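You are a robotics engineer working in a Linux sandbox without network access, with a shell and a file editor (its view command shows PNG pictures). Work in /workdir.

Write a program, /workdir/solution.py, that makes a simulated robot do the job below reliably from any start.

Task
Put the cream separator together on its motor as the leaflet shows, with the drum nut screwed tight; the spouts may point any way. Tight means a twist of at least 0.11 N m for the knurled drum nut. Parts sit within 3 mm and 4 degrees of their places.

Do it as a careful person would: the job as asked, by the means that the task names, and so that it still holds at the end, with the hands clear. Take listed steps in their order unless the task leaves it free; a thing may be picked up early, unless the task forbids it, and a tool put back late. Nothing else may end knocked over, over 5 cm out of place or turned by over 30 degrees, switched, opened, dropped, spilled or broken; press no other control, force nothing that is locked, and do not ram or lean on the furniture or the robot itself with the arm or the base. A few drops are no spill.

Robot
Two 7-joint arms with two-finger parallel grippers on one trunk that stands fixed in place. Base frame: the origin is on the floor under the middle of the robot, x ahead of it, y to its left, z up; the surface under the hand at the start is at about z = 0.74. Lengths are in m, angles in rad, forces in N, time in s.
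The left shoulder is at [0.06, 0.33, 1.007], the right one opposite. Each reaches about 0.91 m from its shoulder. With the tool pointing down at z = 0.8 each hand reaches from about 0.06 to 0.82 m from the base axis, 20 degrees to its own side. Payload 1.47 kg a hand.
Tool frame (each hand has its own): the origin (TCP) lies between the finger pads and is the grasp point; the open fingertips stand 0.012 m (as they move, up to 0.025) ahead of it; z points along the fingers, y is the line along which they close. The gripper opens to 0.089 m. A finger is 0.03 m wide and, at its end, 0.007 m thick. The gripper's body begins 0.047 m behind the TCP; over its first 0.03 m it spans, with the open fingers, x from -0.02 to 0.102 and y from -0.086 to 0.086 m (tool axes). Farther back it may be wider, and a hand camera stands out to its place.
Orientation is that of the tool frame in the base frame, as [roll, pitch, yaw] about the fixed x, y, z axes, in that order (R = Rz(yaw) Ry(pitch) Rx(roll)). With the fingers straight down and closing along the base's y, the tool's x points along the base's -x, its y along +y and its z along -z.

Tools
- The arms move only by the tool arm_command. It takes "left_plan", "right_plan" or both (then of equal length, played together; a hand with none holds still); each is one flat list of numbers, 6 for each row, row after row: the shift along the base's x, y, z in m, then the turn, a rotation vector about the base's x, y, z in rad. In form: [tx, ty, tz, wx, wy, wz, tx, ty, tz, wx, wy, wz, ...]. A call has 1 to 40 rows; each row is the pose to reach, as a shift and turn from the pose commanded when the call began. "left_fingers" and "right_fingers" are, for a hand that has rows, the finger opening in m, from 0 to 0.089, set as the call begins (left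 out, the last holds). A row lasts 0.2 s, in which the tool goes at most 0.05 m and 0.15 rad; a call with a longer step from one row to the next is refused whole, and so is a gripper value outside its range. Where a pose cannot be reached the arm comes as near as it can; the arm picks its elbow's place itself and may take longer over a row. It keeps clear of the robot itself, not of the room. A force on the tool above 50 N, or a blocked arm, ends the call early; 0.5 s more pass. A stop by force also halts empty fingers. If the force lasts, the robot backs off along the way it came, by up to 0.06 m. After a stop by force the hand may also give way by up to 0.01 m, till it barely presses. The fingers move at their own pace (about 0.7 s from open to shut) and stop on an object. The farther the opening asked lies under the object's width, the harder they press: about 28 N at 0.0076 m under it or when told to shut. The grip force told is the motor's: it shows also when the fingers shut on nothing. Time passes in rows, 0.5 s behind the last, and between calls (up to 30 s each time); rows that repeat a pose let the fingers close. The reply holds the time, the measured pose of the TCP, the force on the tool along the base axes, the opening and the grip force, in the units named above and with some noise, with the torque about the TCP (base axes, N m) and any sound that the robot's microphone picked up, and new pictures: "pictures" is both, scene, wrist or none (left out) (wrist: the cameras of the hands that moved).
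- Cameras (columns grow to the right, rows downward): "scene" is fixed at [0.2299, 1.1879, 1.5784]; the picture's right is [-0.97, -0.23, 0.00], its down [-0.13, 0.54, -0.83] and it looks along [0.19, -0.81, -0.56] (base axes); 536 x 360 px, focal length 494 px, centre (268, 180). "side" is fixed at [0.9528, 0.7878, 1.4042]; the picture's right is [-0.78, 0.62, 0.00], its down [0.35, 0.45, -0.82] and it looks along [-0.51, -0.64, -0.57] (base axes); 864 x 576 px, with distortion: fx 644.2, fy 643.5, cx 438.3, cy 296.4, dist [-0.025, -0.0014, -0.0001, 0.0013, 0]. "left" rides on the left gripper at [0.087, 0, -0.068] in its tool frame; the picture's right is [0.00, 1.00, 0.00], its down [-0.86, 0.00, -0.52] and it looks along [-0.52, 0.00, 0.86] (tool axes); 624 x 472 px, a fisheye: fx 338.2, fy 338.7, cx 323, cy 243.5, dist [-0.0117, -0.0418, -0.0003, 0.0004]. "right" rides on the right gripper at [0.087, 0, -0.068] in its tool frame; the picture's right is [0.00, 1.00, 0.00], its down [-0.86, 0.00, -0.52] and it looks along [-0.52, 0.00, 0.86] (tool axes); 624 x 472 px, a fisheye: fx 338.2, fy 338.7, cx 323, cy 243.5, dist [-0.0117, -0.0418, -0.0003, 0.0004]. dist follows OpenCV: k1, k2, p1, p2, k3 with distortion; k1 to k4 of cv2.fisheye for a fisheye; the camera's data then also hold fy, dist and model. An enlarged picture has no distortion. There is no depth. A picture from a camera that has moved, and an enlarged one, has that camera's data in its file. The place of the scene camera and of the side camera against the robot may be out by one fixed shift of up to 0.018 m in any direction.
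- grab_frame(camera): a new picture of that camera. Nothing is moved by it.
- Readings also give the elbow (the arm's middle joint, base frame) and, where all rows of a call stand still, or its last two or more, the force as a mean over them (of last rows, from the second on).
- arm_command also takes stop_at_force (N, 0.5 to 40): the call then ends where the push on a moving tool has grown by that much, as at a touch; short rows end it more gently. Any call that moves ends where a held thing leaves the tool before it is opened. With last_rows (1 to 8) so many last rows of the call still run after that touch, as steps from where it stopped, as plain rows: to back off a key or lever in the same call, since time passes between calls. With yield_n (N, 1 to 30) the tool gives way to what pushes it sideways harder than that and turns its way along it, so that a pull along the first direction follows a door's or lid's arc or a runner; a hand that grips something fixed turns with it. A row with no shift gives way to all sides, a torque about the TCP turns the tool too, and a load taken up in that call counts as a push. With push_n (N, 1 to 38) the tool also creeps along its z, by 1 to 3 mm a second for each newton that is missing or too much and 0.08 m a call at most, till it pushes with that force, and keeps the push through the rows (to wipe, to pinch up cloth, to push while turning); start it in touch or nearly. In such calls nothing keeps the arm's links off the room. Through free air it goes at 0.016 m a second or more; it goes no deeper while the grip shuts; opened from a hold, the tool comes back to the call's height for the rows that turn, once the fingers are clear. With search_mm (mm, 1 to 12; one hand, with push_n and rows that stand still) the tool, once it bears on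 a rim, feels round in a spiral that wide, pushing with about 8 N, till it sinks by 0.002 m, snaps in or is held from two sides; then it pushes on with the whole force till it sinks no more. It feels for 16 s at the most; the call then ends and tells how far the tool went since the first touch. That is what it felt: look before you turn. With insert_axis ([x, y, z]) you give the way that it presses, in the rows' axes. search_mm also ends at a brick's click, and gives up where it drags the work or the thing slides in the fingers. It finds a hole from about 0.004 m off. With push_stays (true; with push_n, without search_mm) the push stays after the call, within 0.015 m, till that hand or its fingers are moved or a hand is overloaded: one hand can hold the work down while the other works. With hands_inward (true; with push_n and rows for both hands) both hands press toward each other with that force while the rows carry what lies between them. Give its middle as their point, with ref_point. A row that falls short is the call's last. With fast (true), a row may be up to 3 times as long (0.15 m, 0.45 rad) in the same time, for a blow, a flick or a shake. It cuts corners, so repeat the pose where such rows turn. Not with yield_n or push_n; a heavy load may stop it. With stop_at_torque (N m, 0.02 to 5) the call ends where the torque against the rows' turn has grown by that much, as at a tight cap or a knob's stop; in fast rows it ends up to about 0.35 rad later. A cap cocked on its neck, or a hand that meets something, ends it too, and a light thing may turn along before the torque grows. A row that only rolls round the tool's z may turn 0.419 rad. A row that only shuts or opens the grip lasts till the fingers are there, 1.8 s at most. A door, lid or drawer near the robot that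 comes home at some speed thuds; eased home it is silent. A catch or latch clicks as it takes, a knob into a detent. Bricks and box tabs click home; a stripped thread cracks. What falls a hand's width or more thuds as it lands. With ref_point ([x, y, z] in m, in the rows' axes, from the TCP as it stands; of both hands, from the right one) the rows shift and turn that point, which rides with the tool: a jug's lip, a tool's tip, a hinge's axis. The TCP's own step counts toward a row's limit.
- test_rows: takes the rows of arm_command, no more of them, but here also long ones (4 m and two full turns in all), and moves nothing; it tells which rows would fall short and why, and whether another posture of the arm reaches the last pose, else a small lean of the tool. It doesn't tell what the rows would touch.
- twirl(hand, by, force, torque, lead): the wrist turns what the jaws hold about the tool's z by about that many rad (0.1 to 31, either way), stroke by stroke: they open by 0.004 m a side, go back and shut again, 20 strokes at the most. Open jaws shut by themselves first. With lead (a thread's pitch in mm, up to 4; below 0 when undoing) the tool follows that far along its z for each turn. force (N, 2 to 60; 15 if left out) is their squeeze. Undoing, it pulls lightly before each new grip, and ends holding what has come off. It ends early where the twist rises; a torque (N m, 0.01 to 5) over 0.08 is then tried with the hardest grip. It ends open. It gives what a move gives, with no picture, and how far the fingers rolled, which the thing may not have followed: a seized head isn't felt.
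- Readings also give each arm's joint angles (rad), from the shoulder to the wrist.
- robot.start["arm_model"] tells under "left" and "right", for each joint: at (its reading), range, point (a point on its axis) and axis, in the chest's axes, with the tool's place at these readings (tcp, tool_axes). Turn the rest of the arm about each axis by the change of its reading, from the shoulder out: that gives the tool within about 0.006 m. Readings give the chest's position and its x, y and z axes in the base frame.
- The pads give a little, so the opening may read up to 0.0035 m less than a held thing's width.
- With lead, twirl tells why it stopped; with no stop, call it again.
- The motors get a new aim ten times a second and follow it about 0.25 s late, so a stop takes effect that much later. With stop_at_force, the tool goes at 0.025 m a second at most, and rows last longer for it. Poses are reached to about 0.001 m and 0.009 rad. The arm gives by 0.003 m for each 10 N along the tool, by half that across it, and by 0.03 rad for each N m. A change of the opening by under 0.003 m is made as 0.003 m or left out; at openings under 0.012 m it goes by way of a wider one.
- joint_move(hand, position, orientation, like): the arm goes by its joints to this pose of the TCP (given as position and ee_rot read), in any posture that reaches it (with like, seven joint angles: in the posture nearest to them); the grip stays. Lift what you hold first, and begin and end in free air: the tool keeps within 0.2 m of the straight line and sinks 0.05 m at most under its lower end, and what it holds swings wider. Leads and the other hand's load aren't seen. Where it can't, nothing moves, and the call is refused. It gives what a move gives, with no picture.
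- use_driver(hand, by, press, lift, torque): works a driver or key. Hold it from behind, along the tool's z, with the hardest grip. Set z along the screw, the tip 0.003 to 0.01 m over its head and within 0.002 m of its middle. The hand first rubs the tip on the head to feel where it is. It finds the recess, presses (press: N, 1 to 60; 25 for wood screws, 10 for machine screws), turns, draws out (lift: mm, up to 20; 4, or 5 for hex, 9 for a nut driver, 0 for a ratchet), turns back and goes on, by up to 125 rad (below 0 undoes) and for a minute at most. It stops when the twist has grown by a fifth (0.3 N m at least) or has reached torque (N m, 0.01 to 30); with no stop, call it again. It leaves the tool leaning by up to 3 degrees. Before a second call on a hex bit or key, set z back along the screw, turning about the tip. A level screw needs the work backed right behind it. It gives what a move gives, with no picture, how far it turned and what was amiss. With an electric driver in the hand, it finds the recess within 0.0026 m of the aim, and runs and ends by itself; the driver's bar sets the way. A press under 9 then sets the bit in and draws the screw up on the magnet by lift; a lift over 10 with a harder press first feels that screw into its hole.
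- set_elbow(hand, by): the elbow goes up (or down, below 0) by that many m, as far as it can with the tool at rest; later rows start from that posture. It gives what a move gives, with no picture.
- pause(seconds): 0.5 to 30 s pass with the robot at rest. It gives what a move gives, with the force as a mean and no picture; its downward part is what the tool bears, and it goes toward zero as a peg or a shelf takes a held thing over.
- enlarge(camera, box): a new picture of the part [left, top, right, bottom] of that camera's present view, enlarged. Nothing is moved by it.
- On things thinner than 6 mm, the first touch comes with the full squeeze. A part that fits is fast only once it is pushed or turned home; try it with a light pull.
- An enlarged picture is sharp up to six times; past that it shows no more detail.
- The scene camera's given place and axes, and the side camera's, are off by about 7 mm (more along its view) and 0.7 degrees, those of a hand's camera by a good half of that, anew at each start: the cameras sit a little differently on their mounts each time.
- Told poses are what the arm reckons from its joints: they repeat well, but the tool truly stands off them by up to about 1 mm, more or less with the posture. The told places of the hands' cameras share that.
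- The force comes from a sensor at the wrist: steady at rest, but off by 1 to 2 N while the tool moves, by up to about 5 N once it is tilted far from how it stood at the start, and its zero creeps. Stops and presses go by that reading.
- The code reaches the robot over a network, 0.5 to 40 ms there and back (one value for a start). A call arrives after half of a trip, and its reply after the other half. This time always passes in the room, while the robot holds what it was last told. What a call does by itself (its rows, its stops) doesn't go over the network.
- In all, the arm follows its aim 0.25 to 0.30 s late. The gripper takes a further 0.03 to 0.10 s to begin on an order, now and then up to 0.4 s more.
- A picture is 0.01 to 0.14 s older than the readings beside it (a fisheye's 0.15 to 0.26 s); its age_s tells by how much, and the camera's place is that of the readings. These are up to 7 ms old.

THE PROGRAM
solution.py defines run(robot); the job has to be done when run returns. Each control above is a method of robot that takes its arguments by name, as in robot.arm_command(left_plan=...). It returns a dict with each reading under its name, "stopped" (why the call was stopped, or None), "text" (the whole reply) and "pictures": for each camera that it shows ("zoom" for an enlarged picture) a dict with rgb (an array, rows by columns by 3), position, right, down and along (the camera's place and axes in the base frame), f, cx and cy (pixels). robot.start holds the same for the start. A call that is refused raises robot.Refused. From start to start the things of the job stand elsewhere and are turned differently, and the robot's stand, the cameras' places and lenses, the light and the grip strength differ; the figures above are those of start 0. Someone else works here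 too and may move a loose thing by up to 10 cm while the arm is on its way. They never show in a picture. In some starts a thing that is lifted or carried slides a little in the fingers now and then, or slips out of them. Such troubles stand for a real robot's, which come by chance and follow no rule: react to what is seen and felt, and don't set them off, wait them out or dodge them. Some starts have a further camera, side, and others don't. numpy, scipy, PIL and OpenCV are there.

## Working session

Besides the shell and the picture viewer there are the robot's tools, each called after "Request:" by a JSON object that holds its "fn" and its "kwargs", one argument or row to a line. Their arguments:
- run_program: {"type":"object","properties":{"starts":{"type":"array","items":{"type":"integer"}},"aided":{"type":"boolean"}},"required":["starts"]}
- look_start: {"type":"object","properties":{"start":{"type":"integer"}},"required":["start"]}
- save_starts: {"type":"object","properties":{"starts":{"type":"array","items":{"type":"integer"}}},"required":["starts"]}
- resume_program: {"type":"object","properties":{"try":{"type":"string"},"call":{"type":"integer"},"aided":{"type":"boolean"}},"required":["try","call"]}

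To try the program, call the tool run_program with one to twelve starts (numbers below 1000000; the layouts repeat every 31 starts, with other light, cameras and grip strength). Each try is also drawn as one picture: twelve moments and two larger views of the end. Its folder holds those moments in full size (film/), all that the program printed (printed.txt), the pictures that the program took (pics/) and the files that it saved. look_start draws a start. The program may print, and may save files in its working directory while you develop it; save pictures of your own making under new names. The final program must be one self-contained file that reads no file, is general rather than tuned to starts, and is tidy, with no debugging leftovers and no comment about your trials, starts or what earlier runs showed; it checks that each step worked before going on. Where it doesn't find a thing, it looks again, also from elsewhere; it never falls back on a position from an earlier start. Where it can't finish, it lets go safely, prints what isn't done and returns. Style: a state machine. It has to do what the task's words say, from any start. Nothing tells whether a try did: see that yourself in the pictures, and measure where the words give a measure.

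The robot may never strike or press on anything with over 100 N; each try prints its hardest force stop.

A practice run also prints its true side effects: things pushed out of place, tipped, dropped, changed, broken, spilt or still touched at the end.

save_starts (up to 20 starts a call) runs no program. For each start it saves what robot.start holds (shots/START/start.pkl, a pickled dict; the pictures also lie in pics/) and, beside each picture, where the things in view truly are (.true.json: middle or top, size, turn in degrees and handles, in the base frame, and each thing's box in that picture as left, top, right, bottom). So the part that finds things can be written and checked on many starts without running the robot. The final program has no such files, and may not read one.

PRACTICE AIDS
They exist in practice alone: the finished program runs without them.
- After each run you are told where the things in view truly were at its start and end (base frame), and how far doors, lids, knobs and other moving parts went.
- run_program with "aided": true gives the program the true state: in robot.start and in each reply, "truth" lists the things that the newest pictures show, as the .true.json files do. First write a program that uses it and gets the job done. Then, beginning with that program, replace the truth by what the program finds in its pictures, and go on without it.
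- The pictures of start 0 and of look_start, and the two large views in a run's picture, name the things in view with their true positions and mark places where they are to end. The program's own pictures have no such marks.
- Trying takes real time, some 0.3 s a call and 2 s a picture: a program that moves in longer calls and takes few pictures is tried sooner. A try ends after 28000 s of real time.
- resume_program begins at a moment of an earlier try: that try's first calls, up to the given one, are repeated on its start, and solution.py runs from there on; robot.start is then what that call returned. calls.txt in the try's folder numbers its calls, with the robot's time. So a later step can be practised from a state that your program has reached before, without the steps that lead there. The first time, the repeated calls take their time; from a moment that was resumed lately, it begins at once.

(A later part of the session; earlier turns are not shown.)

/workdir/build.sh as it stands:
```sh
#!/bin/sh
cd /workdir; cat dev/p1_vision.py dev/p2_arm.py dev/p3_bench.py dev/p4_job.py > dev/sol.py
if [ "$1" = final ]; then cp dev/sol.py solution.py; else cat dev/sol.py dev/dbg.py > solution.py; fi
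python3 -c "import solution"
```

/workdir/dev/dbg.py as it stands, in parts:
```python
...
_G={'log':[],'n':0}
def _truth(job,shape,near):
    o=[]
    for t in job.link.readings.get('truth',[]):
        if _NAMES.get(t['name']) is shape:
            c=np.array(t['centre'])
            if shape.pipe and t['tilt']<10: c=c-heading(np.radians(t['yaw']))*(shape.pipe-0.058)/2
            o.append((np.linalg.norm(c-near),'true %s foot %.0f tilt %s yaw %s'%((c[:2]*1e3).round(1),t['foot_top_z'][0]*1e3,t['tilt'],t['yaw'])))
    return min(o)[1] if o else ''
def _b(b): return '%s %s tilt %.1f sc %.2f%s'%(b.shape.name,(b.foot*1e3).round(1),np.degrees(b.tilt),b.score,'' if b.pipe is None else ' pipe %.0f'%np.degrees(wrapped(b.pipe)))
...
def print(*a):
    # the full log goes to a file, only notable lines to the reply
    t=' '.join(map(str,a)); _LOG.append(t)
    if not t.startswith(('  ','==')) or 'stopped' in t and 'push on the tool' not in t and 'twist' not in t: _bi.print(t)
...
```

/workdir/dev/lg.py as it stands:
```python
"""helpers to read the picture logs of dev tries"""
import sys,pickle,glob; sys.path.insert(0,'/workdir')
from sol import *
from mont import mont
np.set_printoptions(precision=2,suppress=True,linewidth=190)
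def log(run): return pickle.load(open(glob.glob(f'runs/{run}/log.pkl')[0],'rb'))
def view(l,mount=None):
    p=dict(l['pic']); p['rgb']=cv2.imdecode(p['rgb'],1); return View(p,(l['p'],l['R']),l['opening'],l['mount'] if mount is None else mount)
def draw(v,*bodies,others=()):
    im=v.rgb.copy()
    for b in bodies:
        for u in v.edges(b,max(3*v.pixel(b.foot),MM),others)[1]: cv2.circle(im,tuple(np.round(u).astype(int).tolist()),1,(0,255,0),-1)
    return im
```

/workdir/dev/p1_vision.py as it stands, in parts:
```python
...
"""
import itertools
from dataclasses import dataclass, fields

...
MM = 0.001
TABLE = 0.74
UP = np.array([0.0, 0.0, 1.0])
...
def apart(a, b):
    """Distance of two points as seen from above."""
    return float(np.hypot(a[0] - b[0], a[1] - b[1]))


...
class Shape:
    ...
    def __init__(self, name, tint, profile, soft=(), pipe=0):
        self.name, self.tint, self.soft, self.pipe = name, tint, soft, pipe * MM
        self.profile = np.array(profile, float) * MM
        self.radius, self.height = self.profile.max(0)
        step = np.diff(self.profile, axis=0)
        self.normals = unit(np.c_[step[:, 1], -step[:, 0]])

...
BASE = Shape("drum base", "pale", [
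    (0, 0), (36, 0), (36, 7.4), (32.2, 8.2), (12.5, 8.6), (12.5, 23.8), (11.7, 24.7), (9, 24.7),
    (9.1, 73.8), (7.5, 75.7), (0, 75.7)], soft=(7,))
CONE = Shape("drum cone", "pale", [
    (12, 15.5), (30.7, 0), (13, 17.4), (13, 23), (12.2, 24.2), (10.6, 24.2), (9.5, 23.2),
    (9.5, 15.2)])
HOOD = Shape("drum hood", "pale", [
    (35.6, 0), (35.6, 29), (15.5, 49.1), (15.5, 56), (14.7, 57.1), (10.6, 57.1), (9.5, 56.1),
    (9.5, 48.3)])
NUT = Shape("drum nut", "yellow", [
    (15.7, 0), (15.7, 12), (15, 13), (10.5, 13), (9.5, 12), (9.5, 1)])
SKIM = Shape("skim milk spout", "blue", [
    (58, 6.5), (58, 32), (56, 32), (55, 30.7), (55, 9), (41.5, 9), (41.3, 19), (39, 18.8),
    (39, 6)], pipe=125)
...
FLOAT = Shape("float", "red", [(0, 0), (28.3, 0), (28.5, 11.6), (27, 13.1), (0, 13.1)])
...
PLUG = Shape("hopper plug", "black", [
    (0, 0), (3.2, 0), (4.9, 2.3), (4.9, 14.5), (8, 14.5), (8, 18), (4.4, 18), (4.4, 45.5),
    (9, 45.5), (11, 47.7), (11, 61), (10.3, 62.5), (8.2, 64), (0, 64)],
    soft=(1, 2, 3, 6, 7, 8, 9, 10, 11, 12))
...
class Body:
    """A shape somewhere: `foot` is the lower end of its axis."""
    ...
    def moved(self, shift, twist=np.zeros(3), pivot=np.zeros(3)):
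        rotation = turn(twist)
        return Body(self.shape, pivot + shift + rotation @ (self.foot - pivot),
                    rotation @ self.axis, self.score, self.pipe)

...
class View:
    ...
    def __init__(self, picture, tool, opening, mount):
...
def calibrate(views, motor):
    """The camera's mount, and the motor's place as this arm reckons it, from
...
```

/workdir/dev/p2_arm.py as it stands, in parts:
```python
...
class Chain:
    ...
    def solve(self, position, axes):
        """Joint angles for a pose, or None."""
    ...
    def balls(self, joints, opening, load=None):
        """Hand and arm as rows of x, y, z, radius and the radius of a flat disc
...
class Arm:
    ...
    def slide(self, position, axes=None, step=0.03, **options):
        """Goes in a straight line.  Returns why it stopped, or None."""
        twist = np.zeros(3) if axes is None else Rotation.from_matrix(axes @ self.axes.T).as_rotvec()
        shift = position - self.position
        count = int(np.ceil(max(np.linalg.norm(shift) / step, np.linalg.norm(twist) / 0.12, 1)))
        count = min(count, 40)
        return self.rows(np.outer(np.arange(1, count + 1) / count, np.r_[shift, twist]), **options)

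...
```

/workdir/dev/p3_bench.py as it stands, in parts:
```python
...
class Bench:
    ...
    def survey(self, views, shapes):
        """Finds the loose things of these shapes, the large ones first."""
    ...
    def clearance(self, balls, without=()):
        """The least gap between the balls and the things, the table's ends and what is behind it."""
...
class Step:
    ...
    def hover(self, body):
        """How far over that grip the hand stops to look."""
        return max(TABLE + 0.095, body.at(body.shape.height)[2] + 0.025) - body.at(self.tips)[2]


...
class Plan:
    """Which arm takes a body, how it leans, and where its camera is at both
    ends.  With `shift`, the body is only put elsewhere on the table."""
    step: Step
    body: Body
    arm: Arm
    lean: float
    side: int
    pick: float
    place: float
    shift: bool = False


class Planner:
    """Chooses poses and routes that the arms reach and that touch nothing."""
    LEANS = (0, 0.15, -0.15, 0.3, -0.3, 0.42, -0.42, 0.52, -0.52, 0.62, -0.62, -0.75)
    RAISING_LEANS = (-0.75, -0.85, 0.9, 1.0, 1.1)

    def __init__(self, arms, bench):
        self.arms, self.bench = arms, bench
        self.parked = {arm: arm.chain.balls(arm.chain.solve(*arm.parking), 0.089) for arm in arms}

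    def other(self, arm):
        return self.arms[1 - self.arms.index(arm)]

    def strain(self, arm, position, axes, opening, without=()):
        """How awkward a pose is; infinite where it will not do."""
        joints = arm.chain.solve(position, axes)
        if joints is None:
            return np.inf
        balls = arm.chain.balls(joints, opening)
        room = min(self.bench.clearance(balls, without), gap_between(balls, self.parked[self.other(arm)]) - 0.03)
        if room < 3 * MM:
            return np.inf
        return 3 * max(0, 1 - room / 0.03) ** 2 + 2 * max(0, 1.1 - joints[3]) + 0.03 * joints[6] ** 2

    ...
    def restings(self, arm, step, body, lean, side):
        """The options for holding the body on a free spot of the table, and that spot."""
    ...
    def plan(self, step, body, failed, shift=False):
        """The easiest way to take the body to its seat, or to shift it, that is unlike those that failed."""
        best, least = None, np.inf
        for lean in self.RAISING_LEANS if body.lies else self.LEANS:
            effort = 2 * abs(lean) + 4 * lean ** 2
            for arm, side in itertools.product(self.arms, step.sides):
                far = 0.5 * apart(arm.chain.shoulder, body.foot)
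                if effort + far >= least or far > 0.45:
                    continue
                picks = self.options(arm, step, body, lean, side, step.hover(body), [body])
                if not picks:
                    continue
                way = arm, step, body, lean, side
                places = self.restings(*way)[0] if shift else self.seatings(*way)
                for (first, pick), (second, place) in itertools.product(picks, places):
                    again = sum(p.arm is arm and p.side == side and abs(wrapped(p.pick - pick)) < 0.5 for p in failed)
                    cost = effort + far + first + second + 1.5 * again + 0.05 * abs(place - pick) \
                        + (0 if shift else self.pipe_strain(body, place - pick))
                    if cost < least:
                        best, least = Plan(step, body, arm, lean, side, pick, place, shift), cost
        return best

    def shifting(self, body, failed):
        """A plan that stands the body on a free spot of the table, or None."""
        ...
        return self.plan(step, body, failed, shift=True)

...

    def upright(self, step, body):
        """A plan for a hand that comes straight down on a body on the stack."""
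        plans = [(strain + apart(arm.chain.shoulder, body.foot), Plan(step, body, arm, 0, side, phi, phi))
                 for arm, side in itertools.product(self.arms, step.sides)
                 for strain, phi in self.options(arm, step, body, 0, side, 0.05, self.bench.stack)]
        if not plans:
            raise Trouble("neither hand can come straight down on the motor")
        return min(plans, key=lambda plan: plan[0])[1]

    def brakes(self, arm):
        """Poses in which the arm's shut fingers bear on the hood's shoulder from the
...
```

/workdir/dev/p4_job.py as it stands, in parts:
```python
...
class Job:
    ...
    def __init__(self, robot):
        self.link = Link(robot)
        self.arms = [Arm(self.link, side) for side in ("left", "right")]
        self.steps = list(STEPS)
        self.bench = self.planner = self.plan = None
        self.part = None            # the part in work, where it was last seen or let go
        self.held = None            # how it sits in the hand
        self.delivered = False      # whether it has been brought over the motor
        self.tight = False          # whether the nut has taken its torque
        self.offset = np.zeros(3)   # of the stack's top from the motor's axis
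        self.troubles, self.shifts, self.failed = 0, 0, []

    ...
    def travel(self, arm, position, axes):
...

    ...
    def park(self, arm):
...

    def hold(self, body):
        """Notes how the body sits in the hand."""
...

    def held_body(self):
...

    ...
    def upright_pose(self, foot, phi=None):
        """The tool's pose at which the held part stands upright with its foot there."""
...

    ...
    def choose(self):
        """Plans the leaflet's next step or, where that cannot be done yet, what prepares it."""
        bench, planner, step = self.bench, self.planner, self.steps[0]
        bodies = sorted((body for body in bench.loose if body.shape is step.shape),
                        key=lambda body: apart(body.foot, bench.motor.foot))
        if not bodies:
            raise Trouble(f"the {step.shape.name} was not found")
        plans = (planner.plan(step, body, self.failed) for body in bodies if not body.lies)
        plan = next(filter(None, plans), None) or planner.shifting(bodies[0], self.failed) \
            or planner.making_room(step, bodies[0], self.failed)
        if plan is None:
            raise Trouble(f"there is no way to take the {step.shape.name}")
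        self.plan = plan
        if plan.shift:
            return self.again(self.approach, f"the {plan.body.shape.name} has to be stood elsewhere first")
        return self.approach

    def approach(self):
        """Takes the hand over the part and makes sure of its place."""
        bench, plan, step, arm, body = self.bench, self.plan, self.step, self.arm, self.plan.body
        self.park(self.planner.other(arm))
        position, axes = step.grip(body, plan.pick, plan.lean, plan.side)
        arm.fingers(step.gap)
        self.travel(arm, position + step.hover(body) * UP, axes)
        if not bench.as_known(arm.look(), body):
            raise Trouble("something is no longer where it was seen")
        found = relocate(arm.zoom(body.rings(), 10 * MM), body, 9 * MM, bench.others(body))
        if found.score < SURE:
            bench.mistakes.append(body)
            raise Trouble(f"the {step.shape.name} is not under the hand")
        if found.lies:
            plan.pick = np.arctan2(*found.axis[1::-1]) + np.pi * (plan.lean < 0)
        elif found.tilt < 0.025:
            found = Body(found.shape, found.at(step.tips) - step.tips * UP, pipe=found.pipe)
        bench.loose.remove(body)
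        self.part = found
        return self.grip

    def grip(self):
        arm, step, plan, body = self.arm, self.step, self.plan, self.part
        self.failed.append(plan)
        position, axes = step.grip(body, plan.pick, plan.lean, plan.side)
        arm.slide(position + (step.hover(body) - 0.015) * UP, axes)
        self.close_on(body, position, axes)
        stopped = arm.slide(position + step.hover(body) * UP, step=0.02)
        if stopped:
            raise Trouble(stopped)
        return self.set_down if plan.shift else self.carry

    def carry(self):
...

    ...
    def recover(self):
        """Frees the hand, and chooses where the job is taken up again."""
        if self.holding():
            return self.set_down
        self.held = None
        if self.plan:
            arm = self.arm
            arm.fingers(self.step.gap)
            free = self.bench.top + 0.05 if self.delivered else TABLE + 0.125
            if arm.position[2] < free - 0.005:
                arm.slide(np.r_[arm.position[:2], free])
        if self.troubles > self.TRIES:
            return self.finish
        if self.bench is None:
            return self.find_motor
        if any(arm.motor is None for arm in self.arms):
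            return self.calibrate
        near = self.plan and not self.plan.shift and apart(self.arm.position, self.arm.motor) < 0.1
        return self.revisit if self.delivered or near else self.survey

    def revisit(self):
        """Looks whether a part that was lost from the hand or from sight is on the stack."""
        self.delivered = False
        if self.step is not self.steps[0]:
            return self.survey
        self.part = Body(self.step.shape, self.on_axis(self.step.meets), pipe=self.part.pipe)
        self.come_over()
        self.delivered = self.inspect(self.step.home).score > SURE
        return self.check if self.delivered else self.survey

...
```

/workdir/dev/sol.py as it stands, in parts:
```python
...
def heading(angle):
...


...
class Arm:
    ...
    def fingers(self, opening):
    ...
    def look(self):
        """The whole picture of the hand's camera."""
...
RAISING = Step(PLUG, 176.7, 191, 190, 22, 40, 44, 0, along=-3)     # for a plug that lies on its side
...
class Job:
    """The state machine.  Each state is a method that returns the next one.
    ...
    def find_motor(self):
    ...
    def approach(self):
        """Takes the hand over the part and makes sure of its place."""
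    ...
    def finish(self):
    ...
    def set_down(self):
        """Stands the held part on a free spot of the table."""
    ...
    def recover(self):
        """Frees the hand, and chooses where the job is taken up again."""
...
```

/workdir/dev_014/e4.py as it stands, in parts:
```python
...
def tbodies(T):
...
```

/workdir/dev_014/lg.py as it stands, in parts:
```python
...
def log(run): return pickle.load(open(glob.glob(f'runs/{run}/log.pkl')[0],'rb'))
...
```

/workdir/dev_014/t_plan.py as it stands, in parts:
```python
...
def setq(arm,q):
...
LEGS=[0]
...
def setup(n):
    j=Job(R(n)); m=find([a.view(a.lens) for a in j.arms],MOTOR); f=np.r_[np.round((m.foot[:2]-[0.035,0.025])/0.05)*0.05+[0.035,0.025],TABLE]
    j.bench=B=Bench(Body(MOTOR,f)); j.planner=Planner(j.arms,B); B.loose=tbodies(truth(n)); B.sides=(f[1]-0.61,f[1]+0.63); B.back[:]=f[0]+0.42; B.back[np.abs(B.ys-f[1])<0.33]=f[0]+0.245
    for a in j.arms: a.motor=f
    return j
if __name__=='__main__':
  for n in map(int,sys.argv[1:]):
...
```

```bash
cd /workdir && export OMP_NUM_THREADS=1 && python3 - <<'E'
def sub(f,a,b):
    s=open(f).read(); assert s.count(a)==1,(f,a,s.count(a)); open(f,'w').write(s.replace(a,b))
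f='dev/p4_job.py'
sub(f,'''        self.held = None
        if self.plan:
            arm = self.arm
''','''        if self.held is not None:
            self.part, self.held = self.held_body(), None
            self.delivered = not self.plan.shift and apart(self.part.foot, self.arm.motor) < 0.06
        if self.plan:
            arm = self.arm
''')
sub(f,'''        near = self.plan and not self.plan.shift and apart(self.arm.position, self.arm.motor) < 0.1
        return self.revisit if self.delivered or near else self.survey''','''        return self.revisit if self.delivered else self.survey''')
sub(f,'''        if self.step is not self.steps[0]:
            return self.survey
''','')
s=open('dev/t_plan.py').read()
s=s[:s.index("if __name__")]+'''def rest(j):
    p=j.plan; a=p.arm; st=p.step
    options,spot=j.planner.restings(a,st,p.body,p.lean,p.side); phi=min(options)[1]
    j.travel(a,*j.upright_pose(spot+0.06*UP,phi)); hb=j.held_body(); j.held=None; j.bench.loose.append(Body(st.shape,spot,pipe=hb.pipe)); return spot
def play(j):
    B=j.bench; f=B.motor.foot; o=[]
    for a in j.arms: j.park(a)
    while j.steps:
      try:
        j.choose(); p=j.plan; st=p.step; b=p.body
        a=p.arm; j.park(j.planner.other(a)); pos,ax=st.grip(b,p.pick,p.lean,p.side); a.link.readings[a.side+'_opening']=st.gap; LEGS[0]=0
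        j.travel(a,pos+st.hover(b)*UP,ax); room=B.clearance(a.chain.balls(a.chain.solve(pos,ax),st.gap),[b]); B.loose.remove(b); j.hold(b.moved(st.hover(b)*UP))
        if p.shift: o.append('SHIFT %s %s%g -> %s'%(st.shape.name,a.side[0],p.lean,(rest(j)-f)[:2].round(2))); continue
        j.carry(); hb=j.held_body(); j.held=None
        o.append('%s:%s%g/%d%s'%(st.shape.name.split()[-1][:4],a.side[0],p.lean,LEGS[0],'(%.0f)'%(room*1e3) if room<0.02 else ''))
        if st.shape in (NUT,PLUG):
            u=j.planner.upright(st,Body(st.shape,f+st.guided*UP)); a=u.arm; phi=u.place; o.append('U'+a.side[0])
            if st.shape is NUT:
                j.park(a); br=j.planner.other(a); bs=j.planner.brakes(br); br.link.readings[br.side+'_opening']=0; t,ax,out=bs[0]; j.travel(br,t+0.06*out,ax); setq(br,br.chain.solve(t,ax))
                pos,ax=st.grip(Body(NUT,f+st.seat*UP),phi,0); j.travel(a,pos+0.05*UP,ax); o.append('B%d'%len(bs)); setq(br,br.chain.solve(t+0.06*out,br.axes))
        B.stack.append(Body(st.shape,f+st.home*UP,pipe=hb.pipe)); j.steps.pop(0); j.troubles=0
      except (Trouble,IndexError) as e:
        st=j.steps.pop(0); o.append('**%s %r**'%(st.shape.name,e)); j.held=None; j.troubles=0
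        B.loose=[x for x in B.loose if x.shape is not st.shape or st.shape is CONE]
    return o
if __name__=='__main__':
  import sol; sol.print=lambda *a:None
  for n in map(int,sys.argv[1:]):
    j=setup(n); t0=time.time(); o=play(j)
    print(n,j.bench.motor.foot[:2].round(3),' '.join(o),'%.0fs'%(time.time()-t0),flush=True)
'''
s=s.replace("B.back[:]=f[0]+0.42;","B.back[:]=f[0]+0.42; B.table[B.xs<f[0]-0.25]=False; B.table[B.xs>f[0]+0.245]=False;")
open('dev/t_plan.py','w').write(s)
E
./build.sh; (python3 dev/t_plan.py $(seq 0 2 30) > /tmp/a.txt 2>&1 & python3 dev/t_plan.py $(seq 1 2 30) > /tmp/b.txt 2>&1; wait); cat /tmp/a.txt /tmp/b.txt; grep -h "hopper plug .* sc " runs/014*/printed.txt | grep -v "held\|seen\|let go\|found" | sed 's/.*sc \([0-9.]*\).*/\1/' | sort | tr '\n' ' '
```

```text
0 [0.585 0.025] base:r0.3/4 cone:r0/6 cone:l0/3 cone:l0/3 hood:l0/4 nut:l0/3 Ul B26 spou:l0/3 spou:r0/3 cham:r0/3 floa:r0.3/6 hopp:r0/6 plug:r0.15/5 Ul 3s
2 [ 0.585 -0.025] base:l0.3/3 cone:l0/4 cone:l0/4 cone:l0/3 hood:l0/5 nut:l0/3 Ur B26 spou:l0/5 spou:r0/3 cham:r0/3 floa:l0/3 hopp:r0/4 plug:r0.3/5 Ur 2s
4 [0.535 0.075] base:l0/3 cone:l0/5 cone:l-0.15/3 cone:l0/4 hood:l0/3 nut:l-0.3/2 Ul B26 spou:l0/3 spou:r0/3 cham:r0/3 floa:l0/4 hopp:r0/4 plug:r-0.3/6 Ul 3s
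6 [0.585 0.025] base:l0/3 cone:l0/5 cone:l0/4 cone:l0/3 hood:l0/5 nut:r0/3 Ul B26 spou:l0/3 spou:r0/3 cham:r0/3 floa:l0/4 hopp:r0/4 plug:r-0.3/7 Ul 3s
8 [0.585 0.125] base:l0/3 cone:l0/6 cone:l0/3 cone:l0/4 hood:l0/5 nut:l0/3 Ul B24 spou:l0/3 spou:l0/4 cham:r0.15/3 floa:l0/3 hopp:r0.15/4 plug:l0.3/3(11) Ul 3s
10 [0.585 0.025] base:l0.15/4 cone:l0/6 cone:l0/3 cone:l0/3 hood:l0/3 nut:l0/2 Ul B26 spou:l0/3 spou:r0/3 cham:r0/3 floa:r0/5 hopp:r0/5 plug:l0/4(20) Ul 2s
12 [0.535 0.025] base:l0/3 cone:l0/6 cone:l0/3 cone:l0/4 hood:r0/4 nut:l0/3 Ul B26 spou:l0/3 spou:r0/3 cham:r0/3 floa:l0/4 hopp:r0/4 plug:l-0.15/4 Ul 6s
14 [0.635 0.075] base:l0/3 cone:l0.42/4 cone:l0.15/4 cone:l0/3 hood:l0.52/3 nut:l0/3 Ul B24 spou:l0.15/3 spou:l0/3 cham:l0.15/4 floa:l0.15/6 hopp:r0.15/4 plug:r-0.42/6(20) Ul 5s
16 [0.635 0.075] base:l0/3 cone:l0/4 cone:l0/3 cone:l0/4 hood:l0.3/4 nut:l0/3 Ul B24 spou:l0/3 spou:r0/3 cham:r0.15/3 floa:l0.15/5 hopp:r0.3/4 plug:l-0.15/4 Ul 3s
18 [0.485 0.125] base:l0/4 cone:l0/5 cone:l0/4 cone:l-0.3/3 hood:l0/4 nut:l0.3/3 Ul B26 spou:l0/3 spou:l0/3 cham:r-0.15/3 floa:l0/3 hopp:r0/4 plug:l-0.3/4 Ul 3s
20 [ 0.535 -0.025] base:l0/3 cone:l0/4 cone:l0/4 cone:l0/3 hood:r0/3 nut:r0.15/3(18) Ur B26 spou:l0/5 spou:r0/3 cham:r0/3 floa:r0/5(13) hopp:r0/5 plug:l0/3 Ur 2s
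22 [0.485 0.025] base:r0/3 cone:r0/5(17) cone:l0/4 cone:r0.15/3 hood:l0/3 nut:l0/3 Ul B24 spou:l0/3 spou:r0/3 cham:r-0.15/3 SHIFT hopper plug r0 -> [-0.11 -0.24] floa:l-0.3/6(5) hopp:r0/4 plug:r0/5 Ul 7s
24 [0.435 0.075] base:l0/4 cone:l0/5 cone:l-0.42/3 cone:l0/4 hood:l0/3 nut:l0/3 Ul B24 spou:l0/3 spou:r0/3 cham:r-0.15/3 floa:r0/6 hopp:r0/5 plug:l0/3 Ul 3s
26 [0.585 0.075] base:l0/3 cone:l0/4 cone:l0/4 cone:l0/4 hood:l0/5 nut:l0/3 Ul B24 spou:l0.15/3 spou:r0/3 cham:r0/3 floa:l0/4 hopp:r0/4 plug:l0/4 Ul 2s
28 [ 0.585 -0.075] base:l0/2 cone:l0.3/6 cone:l0/3 cone:l0/3 hood:r0/4 nut:l0/3 Ur B24 spou:l0/5 spou:r0/3 cham:r0/3 floa:r0/5 hopp:r0/5 plug:r0/5 Ur 2s
30 [0.535 0.075] base:l0.15/3 cone:r0/4 cone:l0/4 cone:l0/3 hood:l0/4 nut:l0/3 Ul B26 spou:l0/3 spou:r0/3 cham:r0/3 floa:r0.3/5 hopp:r0/6 plug:l0/4 Ul 3s
1 [ 0.585 -0.025] base:l0/3 cone:l0/4 cone:l0/3 cone:l0/2 hood:l0/5 nut:l0/2 Ur B26 spou:l0/5 spou:r0/3 cham:r0/5 floa:r0/5 hopp:r0.3/5(18) plug:l0.15/3 Ur 2s
3 [0.585 0.125] base:l0/4 cone:l0/5(20) cone:l0/4 cone:l0/3 hood:l0/4 nut:l0/3(14) Ul B24 spou:l0/3 spou:l0/3 cham:r0.15/3 floa:l0.15/3(11) hopp:r0.15/4 plug:l0/3 Ul 3s
5 [ 0.585 -0.025] base:l0/3 cone:l0/5 cone:l0.15/4 cone:l0/3 hood:l0.42/3 nut:l0/2 Ur B26 spou:l0/3 spou:r0/3 cham:r0/3 floa:r0.15/5 hopp:r0/6 plug:r0.3/5 Ur 3s
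7 [0.585 0.125] base:l0/3 cone:l0/6 cone:l0/4 cone:l0/4 hood:l0.15/3 nut:l0/3 Ul B24 spou:l0/3 spou:r0/3 cham:r0.15/3 floa:l0/4(14) hopp:r0.15/4 plug:l-0.42/4(18) Ul 3s
9 [0.485 0.025] base:l0/3 cone:l0/5 cone:l-0.15/3 cone:l0/3 hood:l0/4 nut:l0/3 Ul B24 spou:l0/3 spou:r0/3 cham:r-0.15/3 floa:l0/4 hopp:r0/4 plug:l-0.62/4(4) Ul 3s
11 [ 0.585 -0.075] base:l0/3 cone:r0.3/3 cone:l0/4 cone:l0/3 hood:r0/4 nut:l0/3 Ur B24 spou:l0/3 spou:r0/3 cham:r0/3 floa:r0/6 hopp:r0/5 plug:r0/5 Ur 2s
13 [0.535 0.075] base:l0/3 cone:l0/6 cone:l0/4 cone:l0/3 hood:l0/3 nut:r0/3 Ul B26 spou:l0/3 spou:r0/3 cham:r0/3 floa:l0.15/3(17) hopp:r0/4 plug:l-0.3/4 Ul 2s
15 [0.585 0.025] base:l0/3 cone:r0/4 cone:l0/4 cone:l0/4 hood:r0.15/4 nut:l0/3 Ul B26 spou:l0.15/3 spou:r0/3 cham:r0/3 floa:r0/5 hopp:r0/5 plug:l0/3 Ul 2s
17 [ 0.585 -0.075] base:l0/3 cone:l0/6 cone:l0/3 cone:l0/3 hood:r0/5 nut:l0/2 Ur B24 spou:l0/3 spou:r0/3 cham:r0/3 floa:l0.15/4(11) hopp:r0/4 plug:r-0.3/7 Ur 3s
19 [0.535 0.025] base:l0/3 cone:r0/4 cone:l0/3 cone:l0/3 hood:l0/5 nut:l0/2 Ul B26 spou:l0/3 spou:r0/3 cham:r0/3 floa:r0/5 hopp:r0/5 plug:r-0.42/6 Ul 6s
21 [0.535 0.075] base:l0/3 cone:l0/4 cone:l-0.3/3 cone:l0/3 hood:l0/3 nut:l0/3 Ul B26 spou:l0/3 spou:r0/3 cham:r0/3 floa:l0/3(12) hopp:r0/4 plug:l-0.3/4 Ul 2s
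23 [ 0.535 -0.075] base:r0/3 cone:r0.15/3 cone:l0/3 cone:l-0.15/2 hood:l0/5 nut:l0/3 Ur B26 spou:l0/5 spou:r0/3 cham:r0/3 floa:r-0.15/6(12) hopp:r0/5 plug:r-0.3/7 Ur 3s
25 [0.535 0.125] base:l0/3 cone:l-0.3/4 cone:l0/3 cone:l0/4 hood:l0/4 nut:l0/3 Ul B26 spou:l0/2 spou:l0/3 cham:r0/3 floa:r0/6 hopp:r0/5 plug:l0/3 Ul 2s
27 [0.535 0.125] base:l0/4 cone:l0/4 cone:l0/3 cone:l0/3 hood:l0/3 nut:l0/3 Ul B26 spou:l0/3 spou:r0/3 cham:r0/3 floa:r0/6 hopp:r0/5 plug:l0/4 Ul 2s
29 [0.535 0.025] base:l0/3 cone:l0/6 cone:l0/3 cone:l0/3 hood:l0/5 nut:l0/3 Ul B26 spou:l0/3 spou:r0/3 cham:r0/3 floa:r0.3/5 hopp:r0/5 plug:l0.15/3 Ul 6s
0.68 0.72 0.73 0.78 0.79 0.80 0.80 0.80 0.80 0.81 0.81 0.81 0.81 
```

```bash
cd /workdir && export OMP_NUM_THREADS=1 && cat > /tmp/dist.py <<'E'
import sys,glob; sys.path.insert(0,'/workdir/dev')
from lg import *; from t_plan import tbodies,setup
for run in sorted(glob.glob('runs/01[2-9]_*')):
    run=run[5:]
    try: L=log(run)
    except Exception: continue
    n=int(run.split('start')[1])%31; j=setup(n); f=j.bench.motor.foot; B0=j.bench.loose; seen=set()
    for l in L:
        for b in tbodies(l['truth'] or []):
            if abs(b.foot[2]-TABLE)<0.002 or b.shape.pipe and b.foot[2]<TABLE+0.005:
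                same=[x for x in B0 if x.shape is b.shape]; o=min(same,key=lambda x:apart(x.foot,b.foot)); d=apart(o.foot,b.foot)
                key=(b.shape.name,round(b.foot[0],2),round(b.foot[1],2))
                if d>0.004 and key not in seen and not any(k[0]==key[0] and abs(k[1]-key[1])+abs(k[2]-key[2])<0.015 for k in seen):
                    seen.add(key); oth=[x for x in tbodies(l['truth']) if x.foot[2]<TABLE+0.005 and apart(x.foot,b.foot)>0.002]
                    print(run,l['state'],b.shape.name,'moved %.0f'%(d*1e3),((b.foot-o.foot)[:2]*1e3).round(),'gap to others %.0f'%(1e3*min([apart(x.foot,b.foot)-x.shape.radius-b.shape.radius for x in oth]+[1])),'gap to motor %.0f'%(1e3*(apart(f,b.foot)-0.077-b.shape.radius)))
g=[];m=[]
for n in range(31):
    j=setup(n); B=j.bench.loose; f=j.bench.motor.foot
    g.append(min(apart(a.foot,b.foot)-a.shape.radius-b.shape.radius for a in B for b in B if a is not b)); m.append(min(apart(a.foot,f)-a.shape.radius-0.077 for a in B))
print(np.sort(g)*1e3); print(np.sort(m)*1e3)
E
python3 /tmp/dist.py
```

```text
012_start0 ('survey', 'drum cone') drum cone moved 70 [-69. -13.] gap to others 114 gap to motor 99Traceback (most recent call last):
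  File "/tmp/dist.py", line 11, in <module>
    same=[x for x in B0 if x.shape is b.shape]; o=min(same,key=lambda x:apart(x.foot,b.foot)); d=apart(o.foot,b.foot)
                                                  ~~~^^^^^^^^^^^^^^^^^^^^^^^^^^^^^^^^^^^^^^^^
ValueError: min() iterable argument is empty
```

```bash
cd /workdir && export OMP_NUM_THREADS=1 && sed -i 's/same=\[x for x in B0 if x.shape is b.shape\]; o=min(same,/same=[x for x in B0 if x.shape is b.shape] or [b]; o=min(same,/' /tmp/dist.py && python3 /tmp/dist.py
```

```text
012_start0 ('survey', 'drum cone') drum cone moved 70 [-69. -13.] gap to others 114 gap to motor 99
013_start4 ('approach', 'milk hopper') milk hopper moved 91 [88. 23.] gap to others 41 gap to motor 171
[22.56 25.69 26.18 26.66 29.51 29.53 29.81 30.51 30.74 31.98 32.6  33.52 35.04 35.31 36.77 36.89 40.05 40.31 40.43 40.56 40.91 42.17 42.39 42.55 42.61 42.89 44.1  44.12 44.81 45.8  52.79]
[ 1.63  5.36  9.56 10.08 20.49 23.82 24.88 26.74 27.43 27.43 27.9  28.92 29.16 31.1  31.8  31.99 33.12 35.48 35.49 37.56 38.22 38.61 41.36 42.12 43.59 46.8  47.15 49.94 50.06 50.7  51.55]
```

```bash
cd /workdir && grep -H "^[a-z_]*: " runs/01[234]_*/printed.txt | cut -c1-170
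```

```text
runs/012_start0/printed.txt:grip: the fingers missed the drum cone
runs/012_start0/printed.txt:check: the hopper plug does not sit right
runs/012_start0/printed.txt:approach: something is no longer where it was seen
runs/012_start0/printed.txt:approach: something is no longer where it was seen
runs/012_start0/printed.txt:approach: something is no longer where it was seen
runs/012_start0/printed.txt:approach: something is no longer where it was seen
runs/012_start0/printed.txt:approach: something is no longer where it was seen
runs/012_start0/printed.txt:approach: something is no longer where it was seen
runs/012_start0/printed.txt:approach: something is no longer where it was seen
runs/013_start4/printed.txt:approach: the milk hopper is not under the hand
runs/013_start7/printed.txt:grip: stopped in row 5 (right hand): the held thing left the tool; the commanded pose is now the measured one
runs/013_start7/printed.txt:carry: the left arm finds no clear way
runs/013_start7/printed.txt:carry: the left arm finds no clear way
runs/014_start37/printed.txt:grip: stopped in row 5 (right hand): the held thing left the tool; the commanded pose is now the measured one
runs/014_start37/printed.txt:carry: joint_move was refused: it found no way there; nothing moved
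runs/014_start37/printed.txt:carry: joint_move was refused: it found no way there; nothing moved
runs/014_start39/printed.txt:grip: stopped in row 5 (left hand): the held thing left the tool; the commanded pose is now the measured one
runs/014_start42/printed.txt:carry: stopped (right hand): the held thing left the tool; the commanded pose is now the measured one
```

```bash
cd /workdir && export OMP_NUM_THREADS=1
cat > dev/t_mc.py <<'E'
"""the next part displaced at random: how often is there no plan?"""
import sys; sys.path.insert(0,'/workdir/dev')
from t_plan import *
import sol,copy; sol.print=lambda *a:None
rng=np.random.default_rng(int(sys.argv[1])); bad=tot=0
for n in map(int,sys.argv[2:]):
    j=setup(n); B=j.bench; f=B.motor.foot; snaps=[]
    ch=j.choose
    def choose():
        snaps.append((list(j.steps),list(B.loose),list(B.stack))); return ch()
    j.choose=choose; play(j); j.choose=ch
    for steps,loose,stack in snaps:
        for rep in range(2 if len(steps)>7 else 5):
            st=steps[0]; b=min([x for x in loose if x.shape is st.shape],key=lambda x:apart(x.foot,f))
            for _ in range(50):
                c=b.moved(rng.uniform(0.04,0.1)*heading(rng.uniform(0,7))); d=c.foot-f
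                if -0.24+st.shape.radius<d[0]<0.22-st.shape.radius and abs(d[1])<0.5 and apart(c.foot,f)>0.085+st.shape.radius and all(apart(c.foot,x.foot)>x.shape.radius+st.shape.radius+0.012 for x in loose if x is not b): break
            else: continue
            j.steps=list(steps); B.loose=[x for x in loose if x is not b]+[c]; B.stack=list(stack); j.troubles=0; tot+=1
            for a in j.arms: setq(a,a.chain.solve(*a.parking))
            j.steps=j.steps[:1]; o=play(j)
            if any('**' in x for x in o): bad+=1
            if any('**' in x or 'SHIFT' in x for x in o): print(n,f[:2].round(3),st.shape.name,(d[:2]*1e3).round(),o,flush=True)
print(bad,'of',tot)
E
(timeout 550 python3 dev/t_mc.py 1 $(seq 0 2 30) > /tmp/a.txt 2>&1 & timeout 550 python3 dev/t_mc.py 2 $(seq 1 2 30) > /tmp/b.txt 2>&1; wait); cat /tmp/a.txt /tmp/b.txt | cut -c1-220
```

```text
6 [0.585 0.025] float [119.  30.] ['SHIFT hopper plug r0 -> [-0.07 -0.36]', "**float Trouble('there is no way to take the float')**"]
6 [0.585 0.025] hopper plug [108.   1.] ["**hopper plug Trouble('there is no way to take the hopper plug')**"]
20 [ 0.535 -0.025] drum nut [60. 96.] ['SHIFT hopper plug l0 -> [-0.07  0.36]', 'nut:l-0.42/3(3)', 'Ur', 'B26']
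2 of 724
1 [ 0.585 -0.025] hopper plug [114.  -3.] ["**hopper plug Trouble('there is no way to take the hopper plug')**"]
9 [0.485 0.025] drum cone [-208.  317.] ["**drum cone Trouble('the right arm finds no clear way')**"]
13 [0.535 0.075] drum nut [-115.  -38.] ['SHIFT cream spout l0 -> [-0.15  0.24]', 'nut:l0.15/5(8)', 'Ul', 'B26']
13 [0.535 0.075] hopper plug [91. 35.] ["**hopper plug Trouble('there is no way to take the hopper plug')**"]
17 [ 0.585 -0.075] hopper plug [120.   9.] ["**hopper plug Trouble('the right arm finds no clear way')**"]
29 [0.535 0.025] float [108.  41.] ['SHIFT hopper plug l0.15 -> [-0.03  0.32]', "**float Trouble('there is no way to take the float')**"]
29 [0.535 0.025] float [103. -69.] ['SHIFT hopper plug l0.15 -> [-0.03  0.32]', "**float Trouble('there is no way to take the float')**"]
29 [0.535 0.025] hopper plug [95. 62.] ["**hopper plug Trouble('there is no way to take the hopper plug')**"]
7 of 672
```

```bash
cd /workdir && export OMP_NUM_THREADS=1 && python3 - <<'E'
def sub(f,a,b):
    s=open(f).read(); assert s.count(a)==1,(f,a,s.count(a)); open(f,'w').write(s.replace(a,b))
f='dev/p3_bench.py'
sub(f,'''    place: float
    shift: bool = False
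''','''    place: float
    cost: float
    shift: bool = False
''')
sub(f,"best, least = Plan(step, body, arm, lean, side, pick, place, shift), cost","best, least = Plan(step, body, arm, lean, side, pick, place, cost, shift), cost")
sub(f,'''        plans = [(strain + apart(arm.chain.shoulder, body.foot), Plan(step, body, arm, 0, side, phi, phi))
''','''        plans = [Plan(step, body, arm, 0, side, phi, phi, strain + apart(arm.chain.shoulder, body.foot))
''')
sub(f,"return min(plans, key=lambda plan: plan[0])[1]","return min(plans, key=lambda plan: plan.cost)")
sub(f,'''    def upright(self, step, body):''','''    def cramped(self, steps):
        """The parts for which the stack, as it grows by these steps, would leave the hand little room."""
        bench, found = self.bench, []
        stack, loose = bench.stack, bench.loose
        for step in steps:
            for body in bench.loose:
                if body.shape is step.shape and not body.lies and apart(body.foot, bench.motor.foot) < 0.2:
                    plan = self.plan(step, body, [])
                    if plan is None or plan.cost > self.AWKWARD:
                        found.append(body)
            bench.loose = [body for body in bench.loose if body.shape is not step.shape]
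            bench.stack = bench.stack + [Body(step.shape, bench.motor.foot + step.home * UP)]
        bench.stack, bench.loose = stack, loose
        return found

    def upright(self, step, body):''')
sub(f,"    RAISING_LEANS = (-0.75, -0.85, 0.9, 1.0, 1.1)\n","    RAISING_LEANS = (-0.75, -0.85, 0.9, 1.0, 1.1)\n    AWKWARD = 4.5       # the cost of a plan above which a part is better shifted early\n")
f='dev/p4_job.py'
sub(f,'''        self.failed.append(plan)
        position, axes = step.grip(body, plan.pick, plan.lean, plan.side)
        arm.slide(''','''        position, axes = step.grip(body, plan.pick, plan.lean, plan.side)
        arm.slide(''')
sub(f,'''        self.park(self.planner.other(arm))
        position, axes = step.grip(body, plan.pick''','''        self.failed.append(plan)
        self.park(self.planner.other(arm))
        position, axes = step.grip(body, plan.pick''')
sub(f,'''        plans = (planner.plan(step, body, self.failed) for body in bodies if not body.lies)
        plan = next(filter(None, plans), None) or''','''        cramped = planner.cramped(self.steps) if step.shape is SKIM and self.troubles < 3 else []
        plans = itertools.chain((planner.shifting(body, self.failed) for body in cramped),
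                                (planner.plan(step, body, self.failed) for body in bodies if not body.lies))
        plan = next(filter(None, plans), None) or''')
s=open('dev/t_plan.py').read()
s=s.replace("o.append('%s:%s%g/%d%s'%(st.shape.name.split()[-1][:4],a.side[0],p.lean,LEGS[0],","o.append('%s:%s%g/%.1f%s'%(st.shape.name.split()[-1][:4],a.side[0],p.lean,p.cost,").replace("o.append('SHIFT %s %s%g -> %s'%(st.shape.name,a.side[0],p.lean,","o.append('SHIFT %s %s%g/%.1f -> %s'%(st.shape.name,a.side[0],p.lean,p.cost,")
open('dev/t_plan.py','w').write(s)
E
./build.sh; (python3 dev/t_plan.py $(seq 0 2 30) > /tmp/a.txt 2>&1 & python3 dev/t_plan.py $(seq 1 2 30) > /tmp/b.txt 2>&1; wait); cat /tmp/a.txt /tmp/b.txt | sed 's/base.* B[0-9]*//'; cat /tmp/a.txt /tmp/b.txt | grep -o "\(base\|cone\|hood\|nut\):[^ ]*" | awk -F/ '$2+0>2.5'
```

```text
0 [0.585 0.025]  spou:l0/0.3 spou:r0/0.2 cham:r0/0.2 floa:r0.3/1.3 hopp:r0/0.3 plug:r0.15/0.7 Ul 3s
2 [ 0.585 -0.025]  spou:l0/0.4 spou:r0/0.2 cham:r0/0.2 floa:l0/0.3 hopp:r0/0.3 plug:r0.3/1.7 Ur 4s
4 [0.535 0.075]  spou:l0/0.4 spou:r0/0.2 cham:r0/0.2 floa:l0/0.6 hopp:r0/0.3 plug:r-0.3/1.6 Ul 4s
6 [0.585 0.025]  spou:l0/0.4 spou:r0/0.3 cham:r0/0.3 floa:l0/0.4 hopp:r0/0.4 plug:r-0.3/2.1 Ul 4s
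8 [0.585 0.125]  spou:l0/0.9 spou:l0/0.3 cham:r0.15/0.6 floa:l0/0.9 hopp:r0.15/1.0 plug:l0.3/3.4(11) Ul 4s
10 [0.585 0.025]  spou:l0/0.4 spou:r0/0.2 cham:r0/0.2 floa:r0/0.3 hopp:r0/0.3 plug:l0/1.1(20) Ul 4s
12 [0.535 0.025]  spou:l0/0.4 spou:r0/0.4 cham:r0/0.2 floa:l0/0.4 hopp:r0/0.3 plug:l-0.15/0.8 Ul 8s
14 [0.635 0.075]  spou:l0.15/0.9 spou:l0/0.5 cham:l0.15/0.8 floa:l0.15/0.8 hopp:r0.15/1.3 plug:r-0.42/3.7(20) Ul 8s
16 [0.635 0.075]  spou:l0/0.4 spou:r0/0.4 cham:r0.15/0.9 floa:l0.15/1.0 hopp:r0.3/1.3 plug:l-0.15/1.1 Ul 4s
18 [0.485 0.125]  spou:l0/0.3 spou:l0/0.3 cham:r-0.15/0.6 floa:l0/0.5 hopp:r0/0.3 plug:l-0.3/1.4 Ul 4s
20 [ 0.535 -0.025]  spou:l0/0.6 spou:r0/0.2 cham:r0/0.2 floa:r0/1.5(13) hopp:r0/0.3 plug:l0/0.3 Ur 4s
22 [0.485 0.025]  spou:l0/0.2 spou:r0/0.3 cham:r-0.15/0.6 SHIFT hopper plug r0/0.2 -> [-0.11 -0.24] floa:l-0.3/3.4(5) hopp:r0/0.2 plug:r0/0.2 Ul 10s
24 [0.435 0.075]  spou:l0/0.2 spou:r0/0.2 cham:r-0.15/0.6 floa:r0/0.4 hopp:r0/0.3 plug:l0/0.3 Ul 4s
26 [0.585 0.075]  spou:l0.15/1.4 spou:r0/0.2 cham:r0/0.3 floa:l0/0.4 hopp:r0/0.7 plug:l0/0.6 Ul 3s
28 [ 0.585 -0.075]  spou:l0/0.4 spou:r0/0.2 cham:r0/0.2 floa:r0/0.2 hopp:r0/0.3 plug:r0/0.3 Ur 3s
30 [0.535 0.075]  spou:l0/0.3 spou:r0/0.3 cham:r0/0.2 floa:r0.3/1.5 hopp:r0/0.3 plug:l0/0.2 Ul 3s
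1 [ 0.585 -0.025]  spou:l0/0.4 spou:r0/0.3 cham:r0/0.3 floa:r0/0.5 hopp:r0.3/1.8(18) plug:l0.15/1.3 Ur 4s
3 [0.585 0.125]  spou:l0/0.5 spou:l0/0.3 cham:r0.15/0.6 floa:l0.15/2.1(11) hopp:r0.15/0.9 plug:l0/0.3 Ul 5s
5 [ 0.585 -0.025]  spou:l0/0.5 spou:r0/0.2 cham:r0/0.2 floa:r0.15/0.8 hopp:r0/0.3 plug:r0.3/1.3 Ur 4s
7 [0.585 0.125]  spou:l0/0.3 spou:r0/0.3 cham:r0.15/0.7 floa:l0/1.2(14) hopp:r0.15/1.0 plug:l-0.42/3.0(18) Ul 5s
9 [0.485 0.025]  SHIFT hopper plug r0.15/1.3 -> [ 0.01 -0.44] spou:l0/0.3 spou:r0/0.2 cham:r-0.15/0.6 floa:l0/0.4 hopp:r0/0.2 plug:r0/0.2 Ul 4s
11 [ 0.585 -0.075]  spou:l0/0.7 spou:r0/0.2 cham:r0/0.2 floa:r0/0.4 hopp:r0/0.3 plug:r0/0.4 Ur 3s
13 [0.535 0.075]  spou:l0/0.3 spou:r0/0.3 cham:r0/0.2 floa:l0.15/1.3(17) hopp:r0/0.3 plug:l-0.3/1.3 Ul 4s
15 [0.585 0.025]  spou:l0.15/1.3 spou:r0/0.3 cham:r0/0.2 floa:r0/0.5 hopp:r0/0.3 plug:l0/0.8 Ul 3s
17 [ 0.585 -0.075]  spou:l0/0.3 spou:r0/0.2 cham:r0/0.2 floa:l0.15/2.1(11) hopp:r0/0.3 plug:r-0.3/1.6 Ur 5s
19 [0.535 0.025]  spou:l0/0.4 spou:r0/0.2 cham:r0/0.2 floa:r0/0.7 hopp:r0/0.3 plug:r-0.42/2.5 Ul 9s
21 [0.535 0.075]  spou:l0/0.3 spou:r0/0.3 cham:r0/0.2 floa:l0/1.4(12) hopp:r0/0.3 plug:l-0.3/1.3 Ul 4s
23 [ 0.535 -0.075]  spou:l0/0.4 spou:r0/0.3 cham:r0/0.2 floa:r-0.15/2.0(12) hopp:r0/0.3 plug:r-0.3/1.9 Ur 5s
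25 [0.535 0.125]  spou:l0/0.4 spou:l0/0.2 cham:r0/0.2 floa:r0/0.5 hopp:r0/0.5 plug:l0/0.5 Ul 2s
27 [0.535 0.125]  spou:l0/0.3 spou:r0/0.2 cham:r0/0.2 floa:r0/0.4 hopp:r0/0.5 plug:l0/0.3 Ul 2s
29 [0.535 0.025]  spou:l0/0.3 spou:r0/0.2 cham:r0/0.2 floa:r0.3/1.6 hopp:r0/0.3 plug:l0.15/0.8 Ul 8s
hood:l0.52/2.9
```

```bash
cd /workdir && export OMP_NUM_THREADS=1 && python3 - <<'E'
def sub(f,a,b):
    s=open(f).read(); assert s.count(a)==1,(f,a,s.count(a)); open(f,'w').write(s.replace(a,b))
f='dev/p3_bench.py'
sub(f,"    AWKWARD = 4.5       # the cost of a plan above which a part is better shifted early\n","")
sub(f,'''        self.arms, self.bench = arms, bench
''','''        self.arms, self.bench = arms, bench
        self.least_room = 2.5 * MM
''')
sub(f,"        if room < 3 * MM:\n","        if room < self.least_room:\n")
s=open(f).read(); i=s.index("    def cramped"); j=s.index("    def upright")
s=s[:i]+'''    def cramped(self, steps):
        """The parts for which the stack, as it grows by these steps, would leave the hand little room."""
        bench, found = copy.copy(self.bench), []
        ahead = Planner(self.arms, bench, least_room=9 * MM)
        for step in steps:
            found += [body for body in bench.loose if body.shape is step.shape and not body.lies
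                      and apart(body.foot, bench.motor.foot) < 0.2 and not ahead.plan(step, body, [])]
            bench.loose = [body for body in bench.loose if body.shape is not step.shape]
            bench.stack = bench.stack + [Body(step.shape, bench.motor.foot + step.home * UP)]
        return found

'''+s[j:]
open(f,'w').write(s)
sub(f,'''    def __init__(self, arms, bench):
        self.arms, self.bench = arms, bench
        self.least_room = 2.5 * MM
''','''    def __init__(self, arms, bench, least_room=2.5 * MM):
        self.arms, self.bench, self.least_room = arms, bench, least_room
''')
sub('dev/p1_vision.py',"import itertools\n","import copy\nimport itertools\n")
E
./build.sh; (python3 dev/t_plan.py 3 7 8 9 > /tmp/a.txt 2>&1 & python3 dev/t_plan.py 14 17 22 23 > /tmp/b.txt 2>&1; wait); cat /tmp/a.txt /tmp/b.txt | sed 's/base.* B[0-9]*//'
cat > dev/e7.py <<'E'


# ---- experiment: drop parts from the hover height and see how the recovery copes
def run(robot):
    job=Job(robot); _G['drop']=[PLUG,BASE,NUT,CONE,HOOD,FLOAT]
    try:
        job.find_motor(); job.calibrate(); job.survey()
        for shape in _G['drop']:
            try:
                b=[x for x in job.bench.loose if x.shape is shape][0]
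                job.plan=job.planner.shifting(b,[])
                if not job.plan: continue
                job.approach(); job.grip(); job.arm.fingers(job.step.gap); job.held=None; job.arm.slide(job.arm.position+0.03*UP)
                job.arm.look(); print('dropped',shape.name,'from %.0f'%(job.step.hover(b)*1e3),(b.foot*1e3).round(),_truth(job,shape,b.foot))
                job.bench.loose.append(Body(shape,b.foot))
            except Trouble as t: print('T',t)
        job.survey()
        print('found',*[_b(b)+' '+_truth(job,b.shape,b.foot)+'\n' for b in job.bench.loose if b.shape in _G['drop']])
        for k in range(3):
            ps=[x for x in job.bench.loose if x.shape is PLUG and x.lies]
            if not ps: break
            job.plan=job.planner.shifting(ps[0],job.failed); p=job.plan
            if not p: print('no plan'); break
            print('raising',p.arm.side,p.lean,p.pick,p.place)
            try:
                job.approach(); job.grip(); job.set_down(); job.arm.look(); print('stood',_truth(job,PLUG,job.part.foot))
            except Trouble as t:
                print('T',t); st=job.recover(); st()
        job.finish()
    finally:
        pickle.dump(_G['log'],open('log.pkl','wb')); open('full.txt','w').write('\n'.join(_LOG)+'\n')
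E
cat dev/sol.py dev/dbg.py dev/e7.py > solution.py; python3 -c "import solution"
```

```text
3 [0.585 0.125]  spou:l0/0.5 spou:l0/0.3 cham:r0.15/0.6 floa:l0.15/2.1(11) hopp:r0.15/0.9 plug:l0/0.3 Ul 5s
7 [0.585 0.125]  spou:l0/0.3 spou:r0/0.3 cham:r0.15/0.7 floa:l0/1.2(14) hopp:r0.15/1.0 plug:l-0.42/3.0(18) Ul 5s
8 [0.585 0.125]  spou:l0/0.9 spou:l0/0.3 cham:r0.15/0.6 floa:l0/0.9 hopp:r0.15/1.0 plug:l0.3/3.4(11) Ul 5s
9 [0.485 0.025]  SHIFT hopper plug r0.15/1.3 -> [ 0.01 -0.44] spou:l0/0.3 spou:r0/0.2 cham:r-0.15/0.6 floa:l0/0.4 hopp:r0/0.2 plug:r0/0.2 Ul 4s
14 [0.635 0.075]  spou:l0.15/0.9 spou:l0/0.5 cham:l0.15/0.8 floa:l0.15/0.8 hopp:r0.15/1.3 plug:r-0.42/3.7(20) Ul 8s
17 [ 0.585 -0.075]  spou:l0/0.3 spou:r0/0.2 cham:r0/0.2 floa:l0.15/2.1(11) hopp:r0/0.3 plug:r-0.3/1.6 Ur 5s
22 [0.485 0.025]  spou:l0/0.2 spou:r0/0.3 cham:r-0.15/0.6 SHIFT hopper plug r0/0.2 -> [-0.11 -0.24] floa:l-0.3/3.4(5) hopp:r0/0.2 plug:r0/0.2 Ul 10s
23 [ 0.535 -0.075]  spou:l0/0.4 spou:r0/0.3 cham:r0/0.2 floa:r-0.15/2.0(12) hopp:r0/0.3 plug:r-0.3/1.9 Ur 5s
```

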